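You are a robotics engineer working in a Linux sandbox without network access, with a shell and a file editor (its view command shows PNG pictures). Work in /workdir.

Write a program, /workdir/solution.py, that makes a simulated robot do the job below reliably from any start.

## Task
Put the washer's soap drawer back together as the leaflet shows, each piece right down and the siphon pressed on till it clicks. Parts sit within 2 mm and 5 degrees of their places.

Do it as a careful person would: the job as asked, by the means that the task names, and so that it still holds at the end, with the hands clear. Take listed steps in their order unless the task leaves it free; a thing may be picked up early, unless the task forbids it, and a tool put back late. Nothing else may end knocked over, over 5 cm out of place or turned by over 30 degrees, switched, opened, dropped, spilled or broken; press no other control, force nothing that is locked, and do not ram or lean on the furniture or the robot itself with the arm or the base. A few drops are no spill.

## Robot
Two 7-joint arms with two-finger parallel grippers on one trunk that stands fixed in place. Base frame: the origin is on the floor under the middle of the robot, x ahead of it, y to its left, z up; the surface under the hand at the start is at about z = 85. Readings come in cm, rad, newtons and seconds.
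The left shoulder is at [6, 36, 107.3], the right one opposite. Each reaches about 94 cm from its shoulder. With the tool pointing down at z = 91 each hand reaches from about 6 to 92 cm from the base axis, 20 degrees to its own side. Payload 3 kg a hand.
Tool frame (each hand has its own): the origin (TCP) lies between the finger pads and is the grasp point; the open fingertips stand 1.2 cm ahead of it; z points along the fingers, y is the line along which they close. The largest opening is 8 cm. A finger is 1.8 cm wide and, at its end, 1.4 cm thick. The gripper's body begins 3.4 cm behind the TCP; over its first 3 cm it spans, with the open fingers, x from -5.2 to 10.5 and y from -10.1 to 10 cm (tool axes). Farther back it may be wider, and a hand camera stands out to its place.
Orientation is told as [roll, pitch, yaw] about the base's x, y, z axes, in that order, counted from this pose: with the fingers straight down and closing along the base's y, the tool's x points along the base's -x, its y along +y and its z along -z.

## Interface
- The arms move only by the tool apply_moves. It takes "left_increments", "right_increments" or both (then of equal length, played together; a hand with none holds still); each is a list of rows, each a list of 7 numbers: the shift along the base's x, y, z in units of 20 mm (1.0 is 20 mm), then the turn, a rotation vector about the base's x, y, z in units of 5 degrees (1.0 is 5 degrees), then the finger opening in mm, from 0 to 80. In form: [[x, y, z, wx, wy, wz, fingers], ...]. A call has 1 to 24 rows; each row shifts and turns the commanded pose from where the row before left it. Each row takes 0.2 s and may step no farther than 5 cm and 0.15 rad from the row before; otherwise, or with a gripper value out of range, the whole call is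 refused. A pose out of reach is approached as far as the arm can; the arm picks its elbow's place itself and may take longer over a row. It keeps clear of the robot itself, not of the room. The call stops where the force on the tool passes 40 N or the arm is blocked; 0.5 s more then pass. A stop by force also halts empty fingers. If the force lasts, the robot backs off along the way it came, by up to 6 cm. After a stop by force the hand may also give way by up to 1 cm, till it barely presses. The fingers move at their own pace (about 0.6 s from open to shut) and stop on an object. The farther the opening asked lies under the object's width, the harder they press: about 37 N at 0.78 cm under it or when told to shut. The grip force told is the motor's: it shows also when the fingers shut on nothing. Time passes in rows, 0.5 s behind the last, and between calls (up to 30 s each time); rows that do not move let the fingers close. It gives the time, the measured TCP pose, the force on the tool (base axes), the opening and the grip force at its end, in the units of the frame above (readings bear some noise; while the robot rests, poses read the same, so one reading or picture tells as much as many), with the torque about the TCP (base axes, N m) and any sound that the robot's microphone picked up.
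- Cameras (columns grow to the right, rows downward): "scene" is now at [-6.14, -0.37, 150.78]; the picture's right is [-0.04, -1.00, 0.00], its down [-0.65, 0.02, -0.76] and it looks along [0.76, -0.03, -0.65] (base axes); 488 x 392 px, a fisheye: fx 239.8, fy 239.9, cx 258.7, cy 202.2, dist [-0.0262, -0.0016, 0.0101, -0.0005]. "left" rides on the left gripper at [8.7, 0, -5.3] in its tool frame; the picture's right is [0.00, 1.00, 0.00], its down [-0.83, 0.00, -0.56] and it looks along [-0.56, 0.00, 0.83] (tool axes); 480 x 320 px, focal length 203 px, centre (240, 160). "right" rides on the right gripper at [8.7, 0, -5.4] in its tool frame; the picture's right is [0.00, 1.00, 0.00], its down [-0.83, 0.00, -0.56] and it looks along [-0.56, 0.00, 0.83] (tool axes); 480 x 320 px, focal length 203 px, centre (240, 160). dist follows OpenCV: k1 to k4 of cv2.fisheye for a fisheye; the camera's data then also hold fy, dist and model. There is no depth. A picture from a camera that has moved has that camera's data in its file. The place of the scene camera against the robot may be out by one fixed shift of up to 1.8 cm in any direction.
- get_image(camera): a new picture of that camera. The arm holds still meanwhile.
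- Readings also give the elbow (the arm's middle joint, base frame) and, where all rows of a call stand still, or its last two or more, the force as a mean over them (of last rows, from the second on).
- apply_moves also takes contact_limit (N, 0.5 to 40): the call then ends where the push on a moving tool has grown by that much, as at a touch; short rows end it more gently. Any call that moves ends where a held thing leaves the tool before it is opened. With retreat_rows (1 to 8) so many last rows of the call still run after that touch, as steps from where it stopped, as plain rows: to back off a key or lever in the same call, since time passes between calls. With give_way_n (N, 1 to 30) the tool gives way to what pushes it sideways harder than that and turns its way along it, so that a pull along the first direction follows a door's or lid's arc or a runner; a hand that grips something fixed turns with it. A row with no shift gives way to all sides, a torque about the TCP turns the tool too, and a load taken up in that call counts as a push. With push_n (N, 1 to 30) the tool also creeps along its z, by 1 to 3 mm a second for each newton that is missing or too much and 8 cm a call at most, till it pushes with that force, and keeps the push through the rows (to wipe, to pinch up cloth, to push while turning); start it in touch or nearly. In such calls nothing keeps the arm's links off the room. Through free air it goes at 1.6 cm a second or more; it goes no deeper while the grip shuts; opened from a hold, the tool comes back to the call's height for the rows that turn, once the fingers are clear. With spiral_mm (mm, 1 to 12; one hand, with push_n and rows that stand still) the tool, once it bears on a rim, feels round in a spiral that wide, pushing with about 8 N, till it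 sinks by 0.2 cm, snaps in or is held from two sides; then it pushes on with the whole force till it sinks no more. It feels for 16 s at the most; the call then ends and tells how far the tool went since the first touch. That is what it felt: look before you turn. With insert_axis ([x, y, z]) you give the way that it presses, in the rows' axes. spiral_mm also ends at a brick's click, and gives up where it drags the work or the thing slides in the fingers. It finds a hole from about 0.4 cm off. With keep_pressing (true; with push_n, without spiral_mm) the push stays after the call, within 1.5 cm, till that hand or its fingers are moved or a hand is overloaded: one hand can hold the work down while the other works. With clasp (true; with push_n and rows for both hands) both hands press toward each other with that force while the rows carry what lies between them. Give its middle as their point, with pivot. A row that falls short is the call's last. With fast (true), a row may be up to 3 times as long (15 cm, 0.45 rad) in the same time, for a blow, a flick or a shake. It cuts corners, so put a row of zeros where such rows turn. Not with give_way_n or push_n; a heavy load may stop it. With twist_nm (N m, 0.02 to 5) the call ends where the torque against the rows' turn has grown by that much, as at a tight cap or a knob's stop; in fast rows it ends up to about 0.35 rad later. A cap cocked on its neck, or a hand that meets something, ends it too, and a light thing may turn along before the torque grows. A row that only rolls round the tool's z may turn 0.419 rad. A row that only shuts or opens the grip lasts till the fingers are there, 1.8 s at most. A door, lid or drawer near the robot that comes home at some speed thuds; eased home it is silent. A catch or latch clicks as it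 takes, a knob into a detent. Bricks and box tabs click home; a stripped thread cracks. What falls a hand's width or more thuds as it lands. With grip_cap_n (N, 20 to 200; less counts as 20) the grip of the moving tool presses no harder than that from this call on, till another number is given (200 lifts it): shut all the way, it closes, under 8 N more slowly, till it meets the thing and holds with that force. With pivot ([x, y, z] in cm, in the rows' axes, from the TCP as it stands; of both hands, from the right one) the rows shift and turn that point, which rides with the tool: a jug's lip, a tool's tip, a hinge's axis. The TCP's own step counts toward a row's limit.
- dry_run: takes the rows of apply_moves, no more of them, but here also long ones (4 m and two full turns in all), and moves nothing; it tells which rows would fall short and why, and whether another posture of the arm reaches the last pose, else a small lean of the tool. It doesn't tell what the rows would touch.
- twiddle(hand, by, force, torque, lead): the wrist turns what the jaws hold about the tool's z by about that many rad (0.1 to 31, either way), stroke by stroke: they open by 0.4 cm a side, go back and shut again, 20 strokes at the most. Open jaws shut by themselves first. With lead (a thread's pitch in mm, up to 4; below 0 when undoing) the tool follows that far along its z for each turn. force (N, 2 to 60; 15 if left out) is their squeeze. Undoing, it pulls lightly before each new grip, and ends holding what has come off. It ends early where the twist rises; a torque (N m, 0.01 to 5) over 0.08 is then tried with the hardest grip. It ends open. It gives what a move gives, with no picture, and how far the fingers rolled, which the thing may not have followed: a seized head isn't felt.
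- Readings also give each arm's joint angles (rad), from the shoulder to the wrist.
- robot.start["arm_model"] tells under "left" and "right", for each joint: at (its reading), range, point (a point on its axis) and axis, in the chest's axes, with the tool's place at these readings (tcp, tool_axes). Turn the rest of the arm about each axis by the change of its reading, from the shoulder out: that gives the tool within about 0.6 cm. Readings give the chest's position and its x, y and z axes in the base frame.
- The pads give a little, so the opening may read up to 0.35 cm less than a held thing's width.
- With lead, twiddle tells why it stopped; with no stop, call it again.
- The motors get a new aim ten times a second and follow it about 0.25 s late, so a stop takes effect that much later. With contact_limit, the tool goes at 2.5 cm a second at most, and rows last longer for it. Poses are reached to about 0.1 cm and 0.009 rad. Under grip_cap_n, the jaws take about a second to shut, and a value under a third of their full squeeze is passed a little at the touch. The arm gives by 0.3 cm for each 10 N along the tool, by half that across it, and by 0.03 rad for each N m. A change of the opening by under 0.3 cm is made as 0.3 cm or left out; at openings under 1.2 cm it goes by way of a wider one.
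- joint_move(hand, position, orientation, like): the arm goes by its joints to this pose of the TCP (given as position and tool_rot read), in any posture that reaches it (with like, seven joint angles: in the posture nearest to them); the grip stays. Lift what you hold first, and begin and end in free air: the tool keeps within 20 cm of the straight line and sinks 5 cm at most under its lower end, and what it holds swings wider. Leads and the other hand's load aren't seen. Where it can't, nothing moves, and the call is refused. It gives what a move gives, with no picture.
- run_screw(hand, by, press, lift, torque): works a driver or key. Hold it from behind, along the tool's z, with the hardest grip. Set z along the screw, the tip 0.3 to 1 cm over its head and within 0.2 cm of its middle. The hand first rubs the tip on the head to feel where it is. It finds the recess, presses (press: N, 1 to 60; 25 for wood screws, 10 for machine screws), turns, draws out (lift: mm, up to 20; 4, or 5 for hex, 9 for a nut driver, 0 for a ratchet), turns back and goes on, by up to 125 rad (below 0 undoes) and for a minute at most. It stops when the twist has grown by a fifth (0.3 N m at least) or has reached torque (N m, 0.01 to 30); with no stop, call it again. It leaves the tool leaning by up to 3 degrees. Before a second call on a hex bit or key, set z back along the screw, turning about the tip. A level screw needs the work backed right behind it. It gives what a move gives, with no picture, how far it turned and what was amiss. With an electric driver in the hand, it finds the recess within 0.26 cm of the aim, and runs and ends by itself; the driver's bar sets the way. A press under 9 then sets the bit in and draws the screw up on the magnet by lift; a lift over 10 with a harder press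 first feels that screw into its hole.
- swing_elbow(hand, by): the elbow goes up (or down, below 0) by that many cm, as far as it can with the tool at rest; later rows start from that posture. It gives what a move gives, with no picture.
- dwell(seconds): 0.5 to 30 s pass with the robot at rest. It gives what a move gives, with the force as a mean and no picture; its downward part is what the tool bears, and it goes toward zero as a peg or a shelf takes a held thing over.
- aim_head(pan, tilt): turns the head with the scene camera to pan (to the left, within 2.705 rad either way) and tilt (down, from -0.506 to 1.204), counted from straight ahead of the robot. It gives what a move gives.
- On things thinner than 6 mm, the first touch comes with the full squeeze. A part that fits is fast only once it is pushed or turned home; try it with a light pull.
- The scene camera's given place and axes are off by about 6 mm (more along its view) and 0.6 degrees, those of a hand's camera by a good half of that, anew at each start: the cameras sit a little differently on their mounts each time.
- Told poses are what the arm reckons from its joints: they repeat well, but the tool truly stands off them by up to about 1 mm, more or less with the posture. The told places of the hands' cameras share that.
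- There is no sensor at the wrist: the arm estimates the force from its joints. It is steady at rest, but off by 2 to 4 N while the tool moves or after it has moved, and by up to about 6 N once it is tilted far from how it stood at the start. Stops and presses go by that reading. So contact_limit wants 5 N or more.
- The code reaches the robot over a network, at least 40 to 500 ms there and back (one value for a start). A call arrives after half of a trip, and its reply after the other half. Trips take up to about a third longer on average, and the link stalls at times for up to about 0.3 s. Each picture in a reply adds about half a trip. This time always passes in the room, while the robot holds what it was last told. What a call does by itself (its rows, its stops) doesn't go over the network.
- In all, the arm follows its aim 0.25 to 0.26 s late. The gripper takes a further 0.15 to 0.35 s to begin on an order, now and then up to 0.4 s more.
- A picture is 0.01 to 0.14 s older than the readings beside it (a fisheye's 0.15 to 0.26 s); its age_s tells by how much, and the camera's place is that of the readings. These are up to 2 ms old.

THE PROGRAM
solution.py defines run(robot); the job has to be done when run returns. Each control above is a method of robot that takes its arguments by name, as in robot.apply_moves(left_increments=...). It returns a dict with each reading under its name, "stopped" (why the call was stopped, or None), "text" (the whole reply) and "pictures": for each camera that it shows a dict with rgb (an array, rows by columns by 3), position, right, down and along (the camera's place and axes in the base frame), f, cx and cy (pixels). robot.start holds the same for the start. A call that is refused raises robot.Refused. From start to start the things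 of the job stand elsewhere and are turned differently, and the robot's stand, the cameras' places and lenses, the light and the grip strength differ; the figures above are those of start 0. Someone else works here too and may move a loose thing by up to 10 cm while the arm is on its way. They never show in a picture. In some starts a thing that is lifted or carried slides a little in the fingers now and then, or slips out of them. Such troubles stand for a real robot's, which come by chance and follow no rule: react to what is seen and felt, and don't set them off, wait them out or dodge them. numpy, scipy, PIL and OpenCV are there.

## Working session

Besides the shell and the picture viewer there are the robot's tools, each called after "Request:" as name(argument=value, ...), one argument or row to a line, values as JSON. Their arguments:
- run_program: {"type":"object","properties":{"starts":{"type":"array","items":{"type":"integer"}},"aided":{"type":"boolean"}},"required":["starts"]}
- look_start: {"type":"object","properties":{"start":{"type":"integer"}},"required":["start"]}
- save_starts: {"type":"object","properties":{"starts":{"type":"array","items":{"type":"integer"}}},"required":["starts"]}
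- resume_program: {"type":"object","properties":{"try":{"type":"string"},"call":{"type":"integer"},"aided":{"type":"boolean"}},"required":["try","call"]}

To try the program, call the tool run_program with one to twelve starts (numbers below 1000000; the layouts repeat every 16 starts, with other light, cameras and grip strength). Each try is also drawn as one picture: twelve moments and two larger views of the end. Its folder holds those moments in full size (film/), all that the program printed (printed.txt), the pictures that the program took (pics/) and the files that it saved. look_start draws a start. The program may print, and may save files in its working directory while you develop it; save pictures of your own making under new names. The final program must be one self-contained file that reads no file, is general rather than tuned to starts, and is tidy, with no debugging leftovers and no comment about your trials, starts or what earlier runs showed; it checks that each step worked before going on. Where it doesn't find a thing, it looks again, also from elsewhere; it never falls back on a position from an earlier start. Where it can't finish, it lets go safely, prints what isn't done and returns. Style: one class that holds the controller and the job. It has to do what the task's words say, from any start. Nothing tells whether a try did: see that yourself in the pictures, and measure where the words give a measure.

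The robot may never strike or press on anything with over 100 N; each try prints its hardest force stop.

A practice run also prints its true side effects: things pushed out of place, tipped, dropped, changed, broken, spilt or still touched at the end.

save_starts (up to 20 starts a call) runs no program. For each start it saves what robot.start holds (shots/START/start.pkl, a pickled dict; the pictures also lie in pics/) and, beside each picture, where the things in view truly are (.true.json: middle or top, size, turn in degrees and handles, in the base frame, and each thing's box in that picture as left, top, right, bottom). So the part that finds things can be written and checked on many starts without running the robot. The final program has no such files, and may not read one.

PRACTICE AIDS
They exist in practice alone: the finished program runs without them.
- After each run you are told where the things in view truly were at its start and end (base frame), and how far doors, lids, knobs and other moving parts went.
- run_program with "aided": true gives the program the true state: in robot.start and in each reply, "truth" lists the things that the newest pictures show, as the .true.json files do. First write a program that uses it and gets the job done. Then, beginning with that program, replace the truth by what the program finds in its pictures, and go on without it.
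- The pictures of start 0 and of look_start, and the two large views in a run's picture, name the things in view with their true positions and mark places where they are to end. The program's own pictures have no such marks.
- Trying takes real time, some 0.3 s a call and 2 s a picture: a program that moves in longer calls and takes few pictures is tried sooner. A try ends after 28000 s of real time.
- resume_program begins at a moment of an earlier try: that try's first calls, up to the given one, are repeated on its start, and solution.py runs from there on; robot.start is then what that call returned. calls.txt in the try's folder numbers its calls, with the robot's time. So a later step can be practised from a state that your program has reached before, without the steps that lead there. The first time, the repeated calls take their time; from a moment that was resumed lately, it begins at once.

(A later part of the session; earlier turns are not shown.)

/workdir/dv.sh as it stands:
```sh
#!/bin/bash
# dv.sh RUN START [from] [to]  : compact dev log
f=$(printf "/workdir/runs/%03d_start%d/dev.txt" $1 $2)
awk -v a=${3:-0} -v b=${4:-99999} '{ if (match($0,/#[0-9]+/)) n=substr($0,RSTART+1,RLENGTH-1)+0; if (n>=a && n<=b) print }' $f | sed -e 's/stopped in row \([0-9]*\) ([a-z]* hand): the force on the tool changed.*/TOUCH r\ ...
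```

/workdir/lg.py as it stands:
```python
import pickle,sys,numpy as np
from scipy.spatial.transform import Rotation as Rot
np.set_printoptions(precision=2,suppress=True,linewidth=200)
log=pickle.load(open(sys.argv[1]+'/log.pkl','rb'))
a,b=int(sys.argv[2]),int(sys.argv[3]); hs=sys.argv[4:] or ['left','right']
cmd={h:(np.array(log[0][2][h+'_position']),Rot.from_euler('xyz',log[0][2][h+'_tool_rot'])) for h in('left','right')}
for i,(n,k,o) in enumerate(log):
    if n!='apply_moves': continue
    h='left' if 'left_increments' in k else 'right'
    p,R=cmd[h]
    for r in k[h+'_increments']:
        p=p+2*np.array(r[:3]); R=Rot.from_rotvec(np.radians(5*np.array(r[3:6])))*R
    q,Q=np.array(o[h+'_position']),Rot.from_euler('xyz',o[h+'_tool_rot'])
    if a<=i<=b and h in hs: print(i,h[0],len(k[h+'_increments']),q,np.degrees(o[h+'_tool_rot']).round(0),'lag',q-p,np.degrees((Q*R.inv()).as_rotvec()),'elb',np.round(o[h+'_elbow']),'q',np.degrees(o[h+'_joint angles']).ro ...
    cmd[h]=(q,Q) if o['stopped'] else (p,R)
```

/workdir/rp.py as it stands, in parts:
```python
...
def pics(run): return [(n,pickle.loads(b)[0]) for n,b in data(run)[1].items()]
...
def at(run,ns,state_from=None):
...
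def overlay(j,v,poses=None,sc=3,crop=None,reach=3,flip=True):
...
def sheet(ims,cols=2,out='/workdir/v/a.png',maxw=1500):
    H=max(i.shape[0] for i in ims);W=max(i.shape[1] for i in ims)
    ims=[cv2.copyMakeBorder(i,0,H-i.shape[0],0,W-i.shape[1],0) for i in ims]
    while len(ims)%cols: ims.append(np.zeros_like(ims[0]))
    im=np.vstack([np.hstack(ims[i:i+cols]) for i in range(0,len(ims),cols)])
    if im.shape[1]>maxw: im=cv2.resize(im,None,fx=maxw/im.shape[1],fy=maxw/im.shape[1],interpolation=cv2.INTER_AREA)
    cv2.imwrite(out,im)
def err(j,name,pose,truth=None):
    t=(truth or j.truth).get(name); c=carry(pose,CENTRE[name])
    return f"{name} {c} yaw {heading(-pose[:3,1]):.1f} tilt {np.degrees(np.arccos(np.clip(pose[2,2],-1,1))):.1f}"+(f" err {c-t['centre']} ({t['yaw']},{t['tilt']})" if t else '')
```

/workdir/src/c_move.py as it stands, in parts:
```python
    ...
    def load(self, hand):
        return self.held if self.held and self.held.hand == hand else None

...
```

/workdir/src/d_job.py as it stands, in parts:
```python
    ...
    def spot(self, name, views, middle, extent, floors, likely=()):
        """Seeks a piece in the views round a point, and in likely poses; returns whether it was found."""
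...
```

View /workdir/v/a.png

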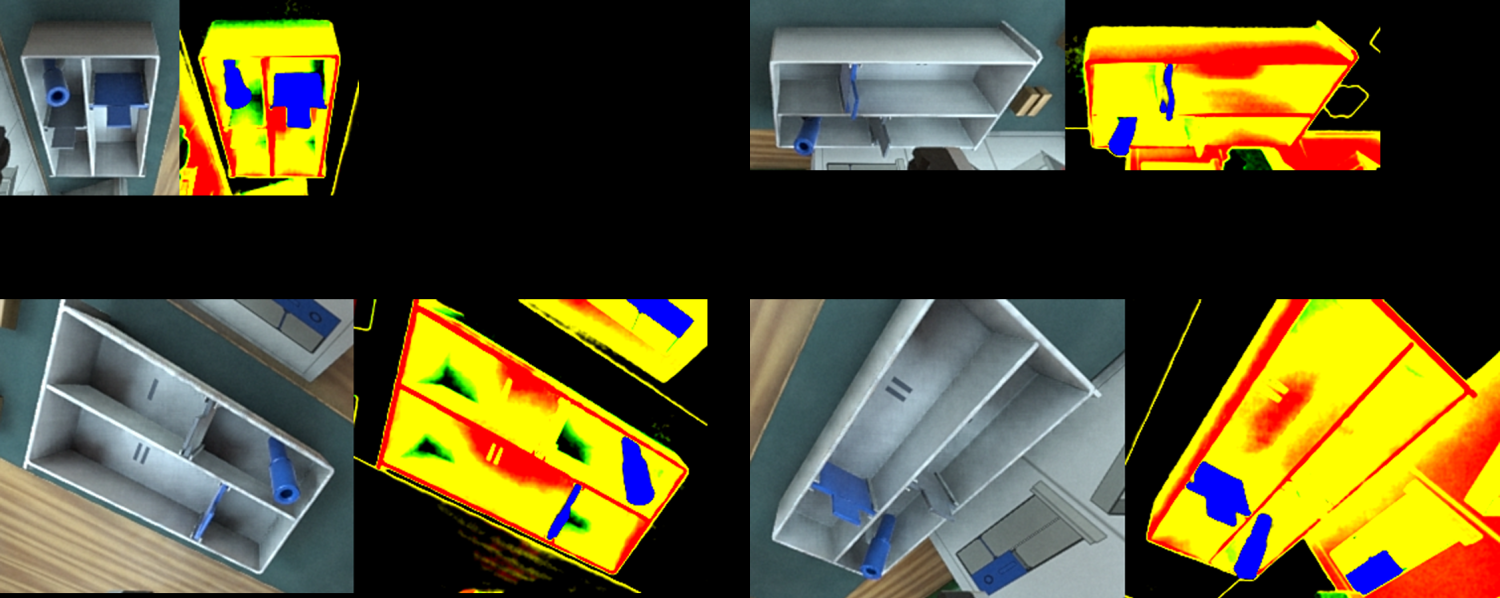

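```bash
cd /workdir && ./dv.sh 12 6 105 145 | grep siphon | cut -c1-130 | head -4; ./dv.sh 12 13 128 175 | uniq | cut -c1-190 | head -24; python3 lg.py runs/012_start13 140 147 left | cut -c1-200; ./dv.sh 12 1 170 240 | grep -v "gap [0-9.]* *$" | cut -c1-140 | tail -24
```

```text
Setback: there is no way to take the siphon.
#112 t=252 SEARCH siphon
 #129 fit 23x4 0.88 siphon [ 85.31 -17.42 86.06] yaw -129.8 tilt 89.5 | err [-0.19 -0.02 0.16] yaw -129.0 tilt 90
Setback: there is no way to take the siphon.
 #132 fit 1x2 0.55 siphon [45.5 -0.11 97.38] yaw -0.1 tilt 82.1 | err [ 0.1 -0.01 -0.12] yaw 14.0 tilt 81
 #132 fit 21x2 0.56 siphon [45.5 -0.19 97.35] yaw -0.1 tilt 82.2 | err [ 0.1 -0.09 -0.15] yaw 14.0 tilt 81
 hold change [ 0.05 -0.05 0.05] [-0.06 0.91 -0.12] | siphon [45.5 -0.19 97.35] yaw -0.1 tilt 82.2 | err [ 0.1 -0.09 -0.15] yaw 14.0 tilt 81
 #135 left [45.5, 2.93, 97.92] F[1.3, 1.2, 1.3] gap 3.15 
#142 t=268 INSERT siphon left [ 68.36 -12.35 93.21 7.99 -28.8 -164.66] 2.5999999999999996 tilt 0
 #147 left [63.43, -8.93, 104.67] F[-0.4, 0.2, -0.6] gap 1.3 left hand out of reach, approached as far as the arm can: row 4 (row 4: joint 1 at its end (1 is at the shoul
Setback: the left hand was stopped: out of reach.
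#147 t=278 INSERT siphon left [ 68.36 -12.35 93.21 7.99 -28.8 -164.66] 2.5999999999999996 tilt 0
 dry: left hand would fall short: row 1, 2, 3, 4, 5, 6, 7, 8 (row 1: joint 1 at its end (1 is at the shoulder); short by 0.8 cm and 0.052 rad; another posture of the 
 dry: left hand would fall short: row 2, 3, 4, 5, 6, 7, 8, 9, 10 (row 2: joint 1 at its end (1 is at the shoulder); short by 1.6 cm and 0.0 rad; another posture of th
 dry: left hand would fall short: row 6, 7, 8, 9, 10, 11, 12, 13, 14 (row 6: joint 1 at its end (1 is at the shoulder); short by 0.7 cm and 0.035 rad; another posture
Setback: the left hand has no free way.
#150 t=278 INSERT siphon left [ 68.36 -12.35 93.21 7.99 -28.8 -164.66] 2.5999999999999996 tilt 0
 dry: left hand would fall short: row 1, 2, 3, 4, 5, 6, 7, 8 (row 1: joint 1 at its end (1 is at the shoulder); short by 0.8 cm and 0.052 rad; another posture of the 
 dry: left hand would fall short: row 2, 3, 4, 5, 6, 7, 8, 9, 10 (row 2: joint 1 at its end (1 is at the shoulder); short by 1.6 cm and 0.0 rad; another posture of th
 dry: left hand would fall short: row 6, 7, 8, 9, 10, 11, 12, 13, 14 (row 6: joint 1 at its end (1 is at the shoulder); short by 0.7 cm and 0.035 rad; another posture
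Setback: the left hand has no free way.
#153 t=278 INSERT siphon left [ 68.36 -12.35 93.21 7.99 -28.8 -164.66] 2.5999999999999996 tilt 0
 dry: left hand would fall short: row 1, 2, 3, 4, 5, 6, 7, 8 (row 1: joint 1 at its end (1 is at the shoulder); short by 0.8 cm and 0.052 rad; another posture of the 
 dry: left hand would fall short: row 2, 3, 4, 5, 6, 7, 8, 9, 10 (row 2: joint 1 at its end (1 is at the shoulder); short by 1.6 cm and 0.0 rad; another posture of th
 dry: left hand would fall short: row 6, 7, 8, 9, 10, 11, 12, 13, 14 (row 6: joint 1 at its end (1 is at the shoulder); short by 0.7 cm and 0.035 rad; another posture
Setback: the left hand has no free way.
#156 t=278 INSERT siphon left [ 68.36 -12.35 93.21 7.99 -28.8 -164.66] 2.5999999999999996 tilt 0
 dry: left hand would fall short: row 1, 2, 3, 4, 5, 6, 7, 8 (row 1: joint 1 at its end (1 is at the shoulder); short by 0.8 cm and 0.052 rad; another posture of the 
144 l 2 [45.51  2.95 99.08] [ -0. -52. -90.] lag [0.04 0.08 0.08] [-0.05  0.37  0.08] elb [ 23.  51. 131.] q [118. -43. -85. 149.  23.  10. -88.] 
145 l 3 [ 45.54   3.01 103.04] [ -0. -52. -90.] lag [0.07 0.15 0.05] [-0.07  0.38  0.18] elb [ 20.  51. 132.] q [111. -41. -77. 148.  23.  14. -84.] 
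146 l 24 [ 60.94  -7.29 104.45] [  22.    7. -138.] lag [0.17 0.11 0.1 ] [-0.29 -0.13  0.53] elb [ 28.  35. 131.] q [ 164.  -34. -116.  103.  -49.   45.  -72.] 
147 l 15 [ 63.43  -8.93 104.67] [  17.   16. -146.] lag [-4.86  3.53 -0.34] [-19.8    5.89  12.01] elb [ 35.  36. 121.] q [164. -63. -94.  92. -83.  74. -72.] 
 #172 fit 1x1 0.79 cover [ 75.2 -11.76 87.42] yaw -45.4 tilt 0.4 | err [-0. 0.14 0.12] yaw -46.0 tilt 0
#179 t=385 INSERT cover left [ 83.09 1.98 93.3 -19.99 -9.78 -91.7 ] 2.0 tilt 10
 #188 fit 1x2 0.54 cover [83.21 -0.34 96.42] yaw -90.0 tilt 9.9 | err [-0.09 0.06 0.02] yaw -90.0 tilt 10
 #188 fit 21x2 0.55 cover [83.21 -0.37 96.43] yaw -89.9 tilt 9.8 | err [-0.09 0.03 0.03] yaw -90.0 tilt 10
 hold change [ 0.07 -0.05 0.03] [ 0.15 -0.16 -0.15] | cover [83.21 -0.28 96.4 ] yaw -89.9 tilt 9.8 | err [-0.09 0.12 0. ] yaw -90.0 tilt 10
 shell [80.48 4.84 88.59] yaw -89.7 tilt 0.1 | err [-0.02 0.04 -0.01] yaw -90.0 tilt 0 0.87
 #191 left [83.22, 1.88, 93.45] F[1.9, -1.4, 0.8] gap 0.74 TOUCH r8
 #195 fit 1x2 0.81 cover [83.45 -0.42 91.79] yaw -89.8 tilt 0.3 | err [-0.05 0.08 0.09] yaw -90.0 tilt 0
#195 t=414 PICK front left cost 0.1 open 3.2 w 1.6 [81. 29.05 92.69 6.61 -7.44 41.05] in piece [-0.06 0. 6.64] [ 0.17 0. -0.98]
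 #202 fit 1x1 0.90 front [81.35 28.91 89.55] yaw -48.9 tilt 0.3 | err [ 0.05 0.21 -0.05] yaw -49.0 tilt 0
#209 t=446 INSERT front left [ 80.36 15.69 92.87 0.04 -10.1 0.3 ] 2.8 tilt 0
 #217 fit 1x2 0.85 front [80.29 15.4 96.61] yaw -89.8 tilt 1.0 | err [0.09 0.1 0.01] yaw -90.0 tilt 1
 hold change [0.07 0.1 0.03] [ 0.96 0.19 -0.03] | front [80.3 15.41 96.55] yaw -89.7 tilt 1.2 | err [ 0.1 0.11 -0.05] yaw -90.0 tilt 1
 shell [80.56 4.78 88.58] yaw -89.6 tilt 0.0 | err [ 0.06 -0.02 -0.02] yaw -90.0 tilt 0 0.90
 #219 left [80.47, 15.48, 97.66] F[2.1, 0.1, 1.5] gap 1.54 TOUCH r6
Setback: the front has not gone home.
#220 t=465 INSERT front left [ 80.48 15.52 92.91 1.05 -10.35 0.41] 2.8 tilt 0
 #230 fit 1x2 0.84 front [80.48 15.25 96.63] yaw -89.7 tilt 0.5 | err [ 0.08 0.05 -0.07] yaw -90.0 tilt 1
 hold change [ 0.02 0.02 -0. ] [-0.11 0.03 -0.09] | front [80.49 15.27 96.58] yaw -89.6 tilt 0.5 | err [ 0.09 0.07 -0.12] yaw -90.0 tilt 1
 shell [80.55 4.78 88.6 ] yaw -89.6 tilt 0.0 | err [ 0.05 -0.02 0. ] yaw -90.0 tilt 0 0.88
 #233 left [80.5, 15.5, 92.87] F[2.1, 0.0, 1.2] gap 1.54 TOUCH r8
 #237 fit 1x2 0.88 front [80.49 15.32 89.71] yaw -89.5 tilt 0.2 | err [ 0.09 0.12 -0.09] yaw -90.0 tilt 0
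```

```bash
cd /workdir && python3 - <<'E'
from rp import *
run=(12,6); ns=[p[0] for p in pics(run)][-4:]
j,v=at(run,ns); j.spot('siphon',v,j.last_seen['siphon'],(10,10),(0,-1.1))
print(err(j,'siphon',j.places['siphon']), j.places['siphon'][:3,2])
sheet([overlay(j,w,{'siphon':j.places['siphon']},sc=2) for w in v[:2]],2)
E
```

```text
siphon [ 85.34 -17.43  86.04] yaw -129.7 tilt 89.4 err [-0.16 -0.03  0.14] (-129.0,90) [ 0.77 -0.64  0.01]
```

View /workdir/v/a.png

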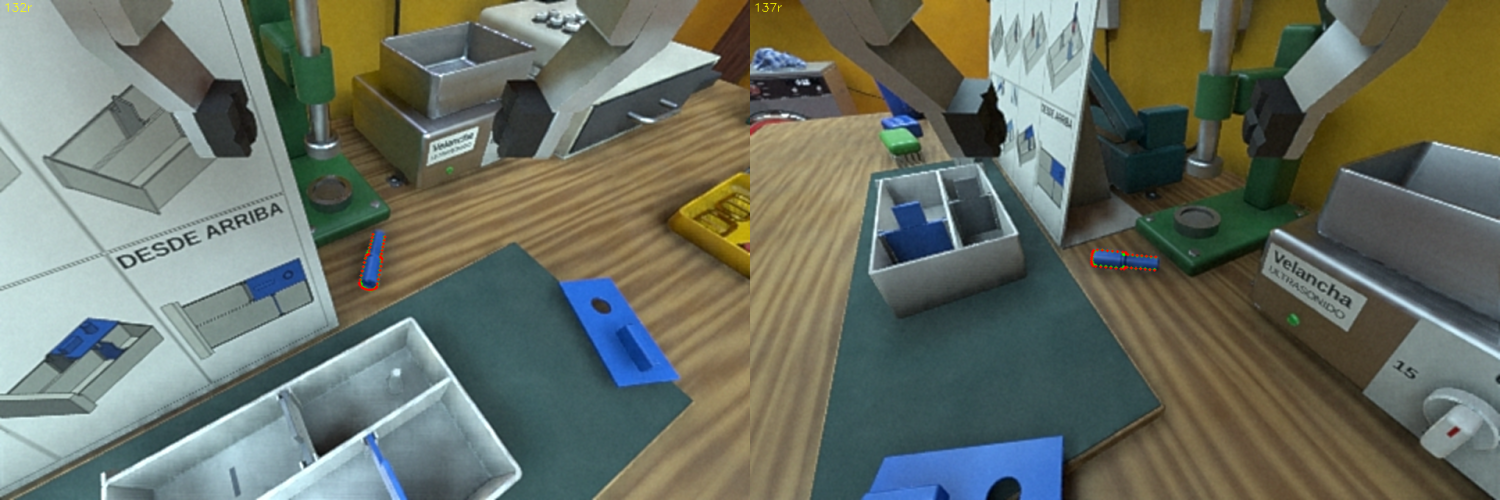

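```bash
cd /workdir && python3 - <<'E'
import pickle,numpy as np,re
np.set_printoptions(precision=0,suppress=True,linewidth=200)
for d in ('012_start13','012_start3','012_start12','012_start1'):
    log=pickle.load(open(f'runs/{d}/log.pkl','rb')); t=open(f'runs/{d}/dev.txt').read()
    a=int(re.findall(r'#(\d+) t=\d+ HANDOVER',t)[0 if d!='012_start12' else 1]); print(d)
    last=None
    for i in range(a-1,a+27):
        n,k,o=log[i]
        if n=='apply_moves' and 'left_increments' in k and len(k['left_increments'])>8:
            print('  ',i,np.array(o['left_position']),np.degrees(o['left_tool_rot']),'elb',np.array(o['left_elbow']),'q',np.degrees(o['left_joint angles']))
print(log[0][2]['arm_model']['left']['range'])
print([l for l in open('runs/012_start13/dev.txt') if 'dry' in l][0])
log=pickle.load(open(f'runs/012_start13/log.pkl','rb')); print(log[148][2]['text'][:600])
E
```

```text
012_start13
   129 [ 45.  10. 103.] [ -8. -47. -80.] elb [ 14.  53. 134.] q [ 92. -38. -68. 152.  21.  25. -78.]
   135 [46.  3. 98.] [ -0. -52. -90.] elb [ 24.  51. 130.] q [120. -44. -87. 149.  23.   8. -90.]
   146 [ 61.  -7. 104.] [  22.    7. -138.] elb [ 28.  35. 131.] q [ 164.  -34. -116.  103.  -49.   45.  -72.]
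   147 [ 63.  -9. 105.] [  17.   16. -146.] elb [ 35.  36. 121.] q [164. -63. -94.  92. -83.  74. -72.]
012_start3
   131 [ 51.  19. 104.] [-16. -32. -85.] elb [ 12.  35. 139.] q [ 23.  -3. -14. 129.  36.  68. -98.]
   132 [ 53.   6. 102.] [  41.  -45. -166.] elb [ 20.  31. 137.] q [  23.   12.   -8.  118.   61.   77. -163.]
   137 [51.  1. 99.] [  43.  -45. -169.] elb [ 21.  29. 136.] q [  26.   15.   -5.  119.   65.   72. -166.]
   149 [ 61.  -5. 105.] [  1. -36. -96.] elb [ 21.  26. 134.] q [ 40.  19. -10. 103.  47.  51. -93.]
012_start12
   288 [ 45.   6. 105.] [  0. -30. -90.] elb [ 10.  41. 139.] q [ 75. -18. -42. 143.  23.  36. -74.]
   294 [45.  3. 99.] [  0. -41. -90.] elb [ 14.  37. 139.] q [ 102.  -11.  -65.  143.   58.   28. -105.]
   304 [ 62.  -8. 105.] [  18.   13. -142.] elb [ 14.  16. 132.] q [  87.   32.  -55.  101.   26.   41. -119.]
   305 [ 68. -12. 105.] [  -0.   30. -165.] elb [ 19.  11. 124.] q [  76.   49.  -51.   74.   14.   53. -129.]
012_start1
   129 [ 60.   6. 105.] [ -0. -30. -90.] elb [ 18.  31. 137.] q [ 15.   9.   9. 115.  35.  49. -88.]
   135 [ 60.   3. 100.] [  1. -30. -91.] elb [ 21.  30. 136.] q [ 17.  15.  11. 115.  36.  42. -90.]
   144 [ 77.  -1. 101.] [  17.   16. -152.] elb [ 29.  25. 127.] q [  25.   38.    4.   80.   -8.   39. -122.]
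   145 [ 83.  -2. 101.] [ -0.  30. 180.] elb [ 33.  22. 119.] q [  28.   54.    1.   54.  -20.   47. -141.]
[[-2.86234, 2.86234], [-1.72788, 1.72788], [-2.86234, 2.86234], [0.10472, 3.03687], [-2.86234, 2.86234], [-0.57596, 3.12414], [-3.64774, 2.07694]]
   dry: left hand would fall short: row 1, 2, 3, 4, 5, 6, 7, 8 (row 1: joint 1 at its end (1 is at the shoulder); short by 0.8 cm and 0.052 rad; another posture of the 

left hand would fall short: row 1, 2, 3, 4, 5, 6, 7, 8 (row 1: joint 1 at its end (1 is at the shoulder); short by 0.8 cm and 0.052 rad; another posture of the arm reaches the last pose)
```

```bash
cd /workdir && cat build.sh && wc -l src/* && cat src/a_geo.py
```

```text
#!/bin/bash
# ./build.sh [dev]  -> solution.py
cd /workdir
cat src/a_geo.py src/b_see.py src/c_move.py src/d_job.py > solution.py
cp solution.py clean.py
if [ "$1" = dev ]; then cat src/dev.py >> solution.py; fi
python3 -c "import ast;ast.parse(open('solution.py').read())" && wc -l solution.py
  384 src/a_geo.py
  302 src/b_see.py
  233 src/c_move.py
  494 src/d_job.py
  117 src/dev.py
 1530 total
"""Puts a washer's soap drawer back together with two arms and their cameras.

Lengths are in cm and poses are 4 x 4 matrices. Every piece has a model made of convex solids,
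with its origin at the middle of its foot and its axes as they lie in the finished drawer. The
models are fitted to the edges in the pictures, and they also keep the hands clear of things.
"""
from itertools import chain, islice, product
from types import SimpleNamespace as Record

import cv2
import numpy as np
from scipy.ndimage import gaussian_filter1d
from scipy.spatial import ConvexHull
from scipy.spatial.transform import Rotation


# ---------------------------------------------------------------------------- geometry

X, Y, Z = np.eye(3)


def shift(x=0.0, y=0.0, z=0.0):
    pose = np.eye(4)
    pose[:3, 3] = x, y, z
    return pose


def twist(six):
    """The pose given by a shift and a rotation vector in rad."""
    pose = shift(*six[:3])
    pose[:3, :3] = cv2.Rodrigues(np.array(six[3:], float))[0]
    return pose


def turn(x=0.0, y=0.0, z=0.0):
    """The pose given by a rotation vector in degrees."""
    return twist(np.radians([0, 0, 0, x, y, z]))


def axes(y, z, origin=(0, 0, 0)):
    """The pose that has these y and z axes."""
    pose = shift(*origin)
    pose[:3, :3] = np.column_stack([np.cross(y, z), y, z])
    return pose


def inverse(pose):
    return np.linalg.inv(pose)


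def carry(pose, points):
    return np.asarray(points, float) @ pose[:3, :3].T + pose[:3, 3]


def unit(vectors):
    return vectors / np.maximum(np.linalg.norm(vectors, axis=-1, keepdims=True), 1e-9)


def rotation_vector(pose):
    return Rotation.from_matrix(pose[:3, :3]).as_rotvec()


def heading(vector):
    return np.degrees(np.arctan2(vector[1], vector[0]))


def wrapped(degrees):
    return (degrees + 180) % 360 - 180


def turn_about(point, x=0.0, y=0.0, z=0.0):
    return shift(*point) @ turn(x, y, z) @ shift(*np.negative(point))


def levelled(pose, height):
    """The pose of a thing that stands flat at this height."""
    return shift(*pose[:2, 3], height) @ turn(z=heading(pose[:3, 0]))


def half_turned(pose, middle):
    """The pose turned by 180 degrees about the vertical through a point of its own."""
    return turn_about(carry(pose, middle), z=180) @ pose


def backed_off(tool, distance):
    """A tool pose raised as nearly straight up as a thing between the fingers allows."""
    return shift(*distance * unit(Z - tool[2, 1] * tool[:3, 1])) @ tool


def ramp(value, low, high):
    return np.clip((value - low) / (high - low), 0, 1)


def spread(start, end, spacing=0.5):
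    """Evenly spaced points on a line, and the line's direction at each."""
    start, end = np.array(start, float), np.array(end, float)
    count = max(1, round(np.linalg.norm(end - start) / spacing))
    points = start + (np.arange(count)[:, None] + 0.5) / count * (end - start)
    return points, np.tile(unit(end - start), (count, 1))


def box(xs, ys, zs, bevel=0.0, pose=np.eye(4)):
    """A solid, given by its corners and by the pose that they are counted from."""
    corners = np.array(list(product(xs, ys, zs)), float)
    if bevel:
        inward = bevel * np.sign(corners.mean(0) - corners)
        corners = np.vstack([corners + inward * (1 - np.eye(3)[k]) for k in range(3)])
    return corners, pose


def ring(radius, z, count=24):
    angles = np.arange(count) * 2 * np.pi / count
    return np.column_stack([radius * np.cos(angles), radius * np.sin(angles), np.full(count, z)])


def rod(radius, low, high, bevel=0.08):
    rings = [ring(radius - bevel, low), ring(radius, low + bevel),
             ring(radius, high - bevel), ring(radius - bevel, high)]
    return np.vstack(rings), np.eye(4)


def boxes_round(solids):
    """The bounding boxes of solids, as their poses and their half sizes."""
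    frames = [pose @ shift(*(points.min(0) + points.max(0)) / 2) for points, pose in solids]
    return np.array(frames), np.array([np.ptp(points, axis=0) / 2 for points, _ in solids])


def placed(pose, boxes):
    return pose @ boxes[0], boxes[1]


def joined(groups):
    groups = [(np.zeros((0, 4, 4)), np.zeros((0, 3)))] + list(groups)
    return tuple(np.concatenate(column) for column in zip(*groups))


def clearance(first, second):
    """How far two sets of boxes are apart at least, by separating axes; below 0 they overlap."""
    (frames_a, half_a), (frames_b, half_b) = first, second
    if not len(half_a) or not len(half_b):
        return np.inf
    relative = np.linalg.inv(frames_a)[:, None] @ frames_b[None]
    rot, offset = relative[..., :3, :3], relative[..., :3, 3]
    by_a = abs(offset) - half_a[:, None] - np.einsum("nmij,mj->nmi", abs(rot), half_b)
    by_b = (abs(np.einsum("nmij,nmi->nmj", rot, offset)) - half_b[None]
            - np.einsum("nmij,ni->nmj", abs(rot), half_a))
    apart = np.maximum(by_a.max(2), by_b.max(2))
    a, b = np.nonzero(apart < 2.0)
    if len(a):
        rot, offset = rot[a, b], offset[a, b]
        lines = np.cross(np.eye(3)[None, :, None], rot.transpose(0, 2, 1)[:, None])
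        lines = lines.reshape(-1, 9, 3)
        length = np.linalg.norm(lines, axis=2)
        by_edges = (abs(lines @ offset[..., None]) - abs(lines) @ half_a[a, :, None]
                    - abs(lines @ rot) @ half_b[b, :, None])[..., 0] / np.maximum(length, 1e-6)
        apart[a, b] = np.maximum(apart[a, b], np.where(length > 0.01, by_edges, -np.inf).max(1))
    return apart.min()


def in_the_way(boxes, eye, points, beyond=False):
    """Which rays from the eye meet a box before their point, or also beyond it."""
    rays = (points - eye).astype(np.float32)
    end = np.inf if beyond else 1 - 0.25 / np.linalg.norm(rays, axis=1)
    met = np.zeros(len(points), bool)
    for frame, half in zip(*boxes):
        rot = frame[:3, :3].astype(np.float32)
        start = (eye - frame[:3, 3]) @ rot
        pace = 1 / (rot.T @ rays.T + 1e-12)
        middle, span = -start[:, None] * pace, half[:, None] * abs(pace)
        enter, leave = (middle - span).max(0), (middle + span).min(0)
        met |= (enter < leave) & (enter < end) & (leave > 0)
    return met


def pierces(hulls, eye, points):
    """Which endless rays from the eye through the points meet one of these convex solids."""
    met = np.zeros(len(points), bool)
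    for planes in hulls:
        pace = (points - eye) @ planes[:, :3].T
        at = -(planes[:, :3] @ eye + planes[:, 3]) / np.where(pace == 0, 1e-12, pace)
        enter = np.where(pace < 0, at, 0).max(1)
        met |= enter < np.where(pace >= 0, at, np.inf).min(1)
    return met


# ---------------------------------------------------------------------------- models

# The robot: the side of each arm, and the hand in its tool frame.
SIDES = {"left": 1, "right": -1}
OTHER = {"left": "right", "right": "left"}
DOWN = turn(y=180)
FINGER = boxes_round([box((-0.9, 0.9), (0, 1.45), (-0.5, 1.2)), box((-1, 1), (0.8, 2.05), (-1.4, -0.5)),
                      box((-1.1, 1.1), (1, 2.65), (-3.6, -1.4))])
PALM = boxes_round([box((-2, 2), (-9.4, 9.4), (-4.6, -3.45)), box((-2.3, 2.3), (-10.1, 10.1), (-10.5, -4.4)),
                    box((-1.25, 1.25), (-1.5, 1.5), (-1.25, 1.25), pose=shift(9.2, 0, -6.6) @ turn(y=-34)),
                    box((2, 8.5), (-1.4, 1.4), (-10, -7)), box((-5.3, -2), (-2, 2), (-8.2, -4.2)),
                    box((-4.6, 4.6), (-4.6, 4.6), (-27, -9.5)), box((4, 9.5), (-4, 4), (-19, -12.5))])
WIDE_OPEN = 8.0


def fingers(gap):
    return joined(placed(turn(z=way) @ shift(y=gap / 2), FINGER) for way in (0, 180))


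def hand_boxes(pose, gap):
    return placed(pose, joined([fingers(gap), PALM]))


def model(colour, solids, rests, lines=(), hole=None, bulk=None, grasps=(), **more):
    """A thing's solids and the points on its edges, each with the normals of its two faces.

    rests: the ways it can lie, each a turn and the height of its most telling cross section.
    lines: thin marks on it, each from a point to a point, and 1 if light or -1 if dark.
    hole: the middle, radius and depth of a round hole through a plate.
    bulk: the solids that stand for it when room is reckoned, if not its own.
    """
    hulls, edges = [], []
    for points, _ in solids:
        hull = ConvexHull(points)
        hulls.append(np.unique(hull.equations.round(6), axis=0))
        for face, neighbours in enumerate(hull.neighbors):
            for other in neighbours[neighbours > face]:
                normals = hull.equations[[face, other], :3]
                if normals[0] @ normals[1] < 0.9999:
                    ends = points[np.intersect1d(hull.simplices[face], hull.simplices[other])]
                    if np.linalg.norm(ends[0] - ends[1]) > 0.19:
                        edges += [(*spot, normals, False) for spot in zip(*spread(*ends))]
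    if hole:
        middle, radius, depth = hole
        for way, up in product(ring(1.0, 0.0), (-1, 1)):
            edges.append((middle + radius * way + up * depth / 2 * Z, np.cross(Z, way),
                          np.array([-way, up * Z]), True))
    points, along, normals, inner = map(np.array, zip(*edges))
    marks = [(*spot, sign) for start, end, sign in lines for spot in zip(*spread(start, end, 0.4))]
    boxes, corners = boxes_round(bulk or solids), np.vstack([corners for corners, _ in solids])
    return Record(colour=colour, hulls=hulls, boxes=boxes, rests=rests, corners=corners,
                  middle=(corners.min(0) + corners.max(0)) / 2,
                  points=points, along=along, normals=normals, inner=inner,
                  marks=[np.array(column) for column in zip(*marks)],
                  grasps=[grasp for grasp in grasps if clearance(placed(grasp.pose, PALM), boxes) > 0.4], **more)


def pinches(tip, closing, approach, width, leans, cost=0.0, final=False, on_ground=False):
    """Grasps whose fingertips reach to tip, leaning about the closing line, both ways round.

    final: the piece can be fitted when held so. on_ground: the fingertips may touch the table."""
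    grasps = []
    for lean, way in product(leans, (1, -1)):
        base = axes(way * np.array(closing), approach, tip)
        sin, cos = np.sin(np.radians(lean)), np.cos(np.radians(lean))
        pose = base @ shift(-0.35 * sin, 0, -1.2 * cos - 0.9 * abs(sin)) @ turn(y=lean)
        grasps.append(Record(pose=pose, width=width, final=final, on_ground=on_ground, cost=cost, becomes=None))
    return grasps


def askew(grasps, axis, angles, lift=(0, 0, 0)):
    """Grasps for tight places: turned about an axis, so that the jaws swing the piece into line."""
    return [Record(pose=shift(*lift) @ turn_about(carry(grasp.pose, 0.35 * Z), *way * angle * axis) @ grasp.pose,
                   width=grasp.width / np.cos(np.radians(angle)) + 1.8 * np.tan(np.radians(angle)),
                   final=False, on_ground=False, cost=grasp.cost + 2 + angle / 10, becomes=grasp)
            for grasp, angle, way in product(grasps, angles, (1, -1))]


LEANS = (0, -10, 10, -20, 20, -30, 30)
WIDE_LEANS = (0, -15, 15, -30, 30, -42, 42)
FEW_LEANS = (0, -25, 25)


def plate(colour, width, slot, holder):
    grasps = pinches((0, 0, 4.9), Y, -Z, 0.3, LEANS, final=True)
    for side in (1, -1):
        grasps += pinches((0, 0.1 * side, 1.3), X, side * Y, width, (0,), on_ground=True)
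        grasps += pinches((0, 0.1 * side, 3.3), Z, side * Y, 6.6, (0,), cost=2, on_ground=True)
        grasps += pinches((side * (width / 2 - 1.4), 0, 1.5), Y, -side * X, 0.3, WIDE_LEANS, cost=1)
    grasps += pinches((0, 0, 1.5), Y, Z, 0.3, WIDE_LEANS, cost=1)
    return model(colour, [box((-width / 2, width / 2), (-0.15, 0.15), (0, 4.45)),
                          box((-1.08, 1.08), (-0.15, 0.15), (4.45, 6.6))],
                 rests=[(turn(x=90), 0.25)], grasps=grasps, seat=shift(*slot, 0.4), entry=4.6,
                 arrivals=[turn(), turn(z=180)], holder=shift(*holder, 0))


def siphon():
    """When it lies, its x axis is taken to point down."""
    grasps = pinches((0, 0, 5.1), Y, -Z, 1.4, WIDE_LEANS[:5], final=True)
    for z, width, cost in ((1.1, 1.8, 0), (2.4, 1.8, 1), (5.7, 1.4, 1)):
        straight = pinches((0.65, 0, z), Y, X, width, WIDE_LEANS, cost)
        straight += pinches((0.3, 0, z), Y, X, width, (0,), cost + 1.5)
        grasps += straight + askew(straight, X, (15, 30, 45))
        for roll in (turn(z=-8), turn(z=8)):
            grasps += pinches(carry(roll, (0.38, 0, z)), roll[:3, 1], roll[:3, 0], width, WIDE_LEANS[:5], cost + 2)
    grasps += pinches((0.2, 0, 3.4), Z, X, 6.8, WIDE_LEANS, cost=1)
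    parts = (0.88, 0, 3.4), (0.68, 3.3, 6.8)
    bulk = [box((-0.95 * radius, 0.95 * radius), (-0.4 * radius, 0.4 * radius), (low, high), pose=turn(z=spin))
            for (radius, low, high), spin in product(parts, (0, 60, 120))]
    return model("blue", [rod(*part) for part in parts], [(turn(y=90), 0.9), (turn(), 3.0)], bulk=bulk,
                 grasps=grasps, seat=shift(3.0, -7.2, 0.6), entry=3.0,
                 arrivals=[turn(z=spin) for spin in range(0, 360, 15)])


def cover():
    """It may arrive with its near edge first, and fall flat when let go."""
    grasps = pinches((0, 2.2, 1.1), X, -Z, 0.8, LEANS, final=True)
    grasps += pinches((0, 2.25, 1.35), Y, -Z, 3.3, LEANS, cost=1.5)
    for y in (-3.2, 3.2):
        grasps += pinches((0, y, 0.15), X, -Z, 5.1, LEANS, cost=2)
        for roll in (turn(y=-22), turn(y=22)):
            grasps += pinches(carry(shift(0, y, 0.45) @ roll, 0.85 * Z), roll[:3, 0], roll[:3, 2], 4.8,
                              WIDE_LEANS[:5], cost=2, on_ground=True)
    solids = [box((-2.55, 2.55), (-4.75, 4.75), (0.62, 0.84)), box((-1.9, 1.9), (-3.9, 4.3), (0, 0.62)),
              box((-2.23, 2.23), (-3.8, 4.5), (0.2, 0.62)), box((-1.68, 1.68), (-4.55, 4.75), (0.2, 0.62)),
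              box((-0.4, 0.4), (0.6, 3.9), (0.8, 2.47), bevel=0.08)]
    rests = [(turn(), 0.8), (turn(y=180 - 37), 1.5), (turn(y=180 + 37), 1.5), (turn(x=197), 1.5)]
    return model("blue", solids, rests, hole=(np.array([0, -1.96, 0.73]), 0.83, 0.22),
                 grasps=grasps, seat=shift(3.0, -5.22, 4.38), entry=2.4,
                 arrivals=[turn_about((-2.3, 0, 0.62), y=-tilt) for tilt in (0, 4, 7, 10)])


def front():
    grasps = []
    for x in (0, -1.2, 1.2, -2.5, 2.5, -4.5, 4.5):
        straight = pinches((x, 0, 5.3), Y, -Z, 1.6, LEANS, cost=abs(x) / 3, final=True)
        grasps += straight + askew(straight[:2], X, (8, 15, 22, 30), lift=0.2 * Z)
    for x in (-4.5, -2.0, 2.0, 4.5):
        grasps += pinches((x, 0.6, 3.5), Z, Y, 7.0, FEW_LEANS, cost=abs(x) / 4)
        grasps += pinches((x, -0.9, 3.5), Z, -Y, 7.0, FEW_LEANS, cost=abs(x) / 4)
        grasps += pinches((x, 0, 1.7), Y, Z, 1.6, FEW_LEANS, cost=2)
    solids = [box((-6.8, 6.8), (-0.8, 0.8), (0, 7), bevel=0.22),
              box((-6.6, -5.6), (-1.5, -0.7), (0, 5)), box((5.6, 6.6), (-1.5, -0.7), (0, 5)),
              box((-6.6, 6.6), (-1.5, -0.7), (4.85, 5.2))]
    return model("white", solids, [(turn(), 6.5), (turn(x=90), 2.0), (turn(x=-90), 1.4)],
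                 grasps=grasps, seat=shift(0, 10.85, 0.15), entry=4.85, arrivals=[turn()])


def shell():
    solids = [box((x - 0.1, x + 0.1), (-9.8, 9.8), (0.13, 5)) for x in (-5.37, 0.6, 5.37)]
    solids += [box((-5.4, 5.4), (-9.98, -9.8), (0.13, 5)), box((-6.09, 6.09), (9.8, 9.98), (0.15, 4.93)),
               box((-5.3, 5.3), (-9.8, 9.8), (0.15, 0.38)), box((2.6, 3.4), (-7.6, -6.8), (0.3, 3.5))]
    lines = [((x - 0.65, y, 0.4), (x + 0.65, y, 0.4), -1) for x, y in ((3.0, 4.98), (-2.4, 4.34), (-2.4, 3.65))]
    lines.append(((0.56, -9, 4.97), (0.56, 9, 4.97), 1))
    return model("white", solids, [(turn(), 4.9)], lines)


MODELS = {
    "mat": model("green", [box((-9.3, 9.3), (-27.8, 27.8), (-0.05, 0))], [(turn(), 0.02)]),
    "shell": shell(),
    "gate": plate("blue", 5.5, slot=(-2.4, -3.5), holder=(-5.2, 15.5)),
    "divider": plate("grey", 4.35, slot=(3.0, 0.0), holder=(3.3, 15.5)),
    "siphon": siphon(),
    "cover": cover(),
    "front": front(),
}
ORDER = ("gate", "divider", "siphon", "cover", "front")

# The workplace, counted from the middle of the kit board's mat.
TABLE_HEIGHT = 85.0
BOARD_HEIGHT = 1.1
SHELL_HEIGHT = 5.0
PASSING_HEIGHT = 8.5
GROUND = boxes_round([box((-60, 60), (-90, 90), (-9, -BOARD_HEIGHT)),
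                      box((-9.5, 9.5), (-28, 28), (-9, 0))])
LEAFLET = boxes_round([box((0, 0.6), (-7, 35), (0, 30.6), pose=shift(10.3, 0, -1.1) @ turn(y=14.8)),
                       box((10.2, 22.5), (-7, 35), (-1.1, -0.7))])
HOLDERS = boxes_round([box((x - 1.7, x + 1.7), (15.5 + y - 0.35, 15.5 + y + 0.35), (0, 1.4))
                       for x, y in product((-5.2, 3.3), (-0.55, 0.55))])
KEEP_OUT = boxes_round([box((21.4, 60), (-90, 90), (-2, 60)),    # machines along the wall
                        box((19.4, 22), (-45, -22), (-2, 6)),     # the cleaner's knobs
                        box((19.8, 22), (-19, -7), (-2, 2.3)),    # the press's foot
                        box((-2, 29), (-2.2, 2.2), (-2.2, 2.2),   # the press's lever
                            pose=shift(13, -16, 36.4) @ turn(y=39)),
                        box((16, 60), (-90, -45), (-2, 23)),      # till
                        box((-9, 4), (-90, -45), (-2, 2)),        # button tray
                        box((-8, -1), (30.7, 43.5), (-2, 3.2)),   # brush
                        box((-10, 60), (48, 90), (-2, 4)),        # soap and scale
                        box((16, 60), (37, 90), (-2, 20))])       # printer

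HOVER = 6.5        # how far short of a grasp the hand stops to look
LOOKING_GAP = 4.0  # the least opening with which the fingers leave the view free
FULL_PUSH = 31.0   # newtons
GLIMPSED, FOUND, SURE = 0.2, 0.35, 0.6  # shares of a thing's outline that the pictures bear out
HANDOVER_COST, FAILURE_COST = 4.0, 2.0
NUDGES = ((0, 0), (0, 0), (0, 0.13), (0, -0.13), (0.16, 0), (-0.16, 0))  # tried in turn where a piece catches
STEPS_PER_PIECE = 36
```

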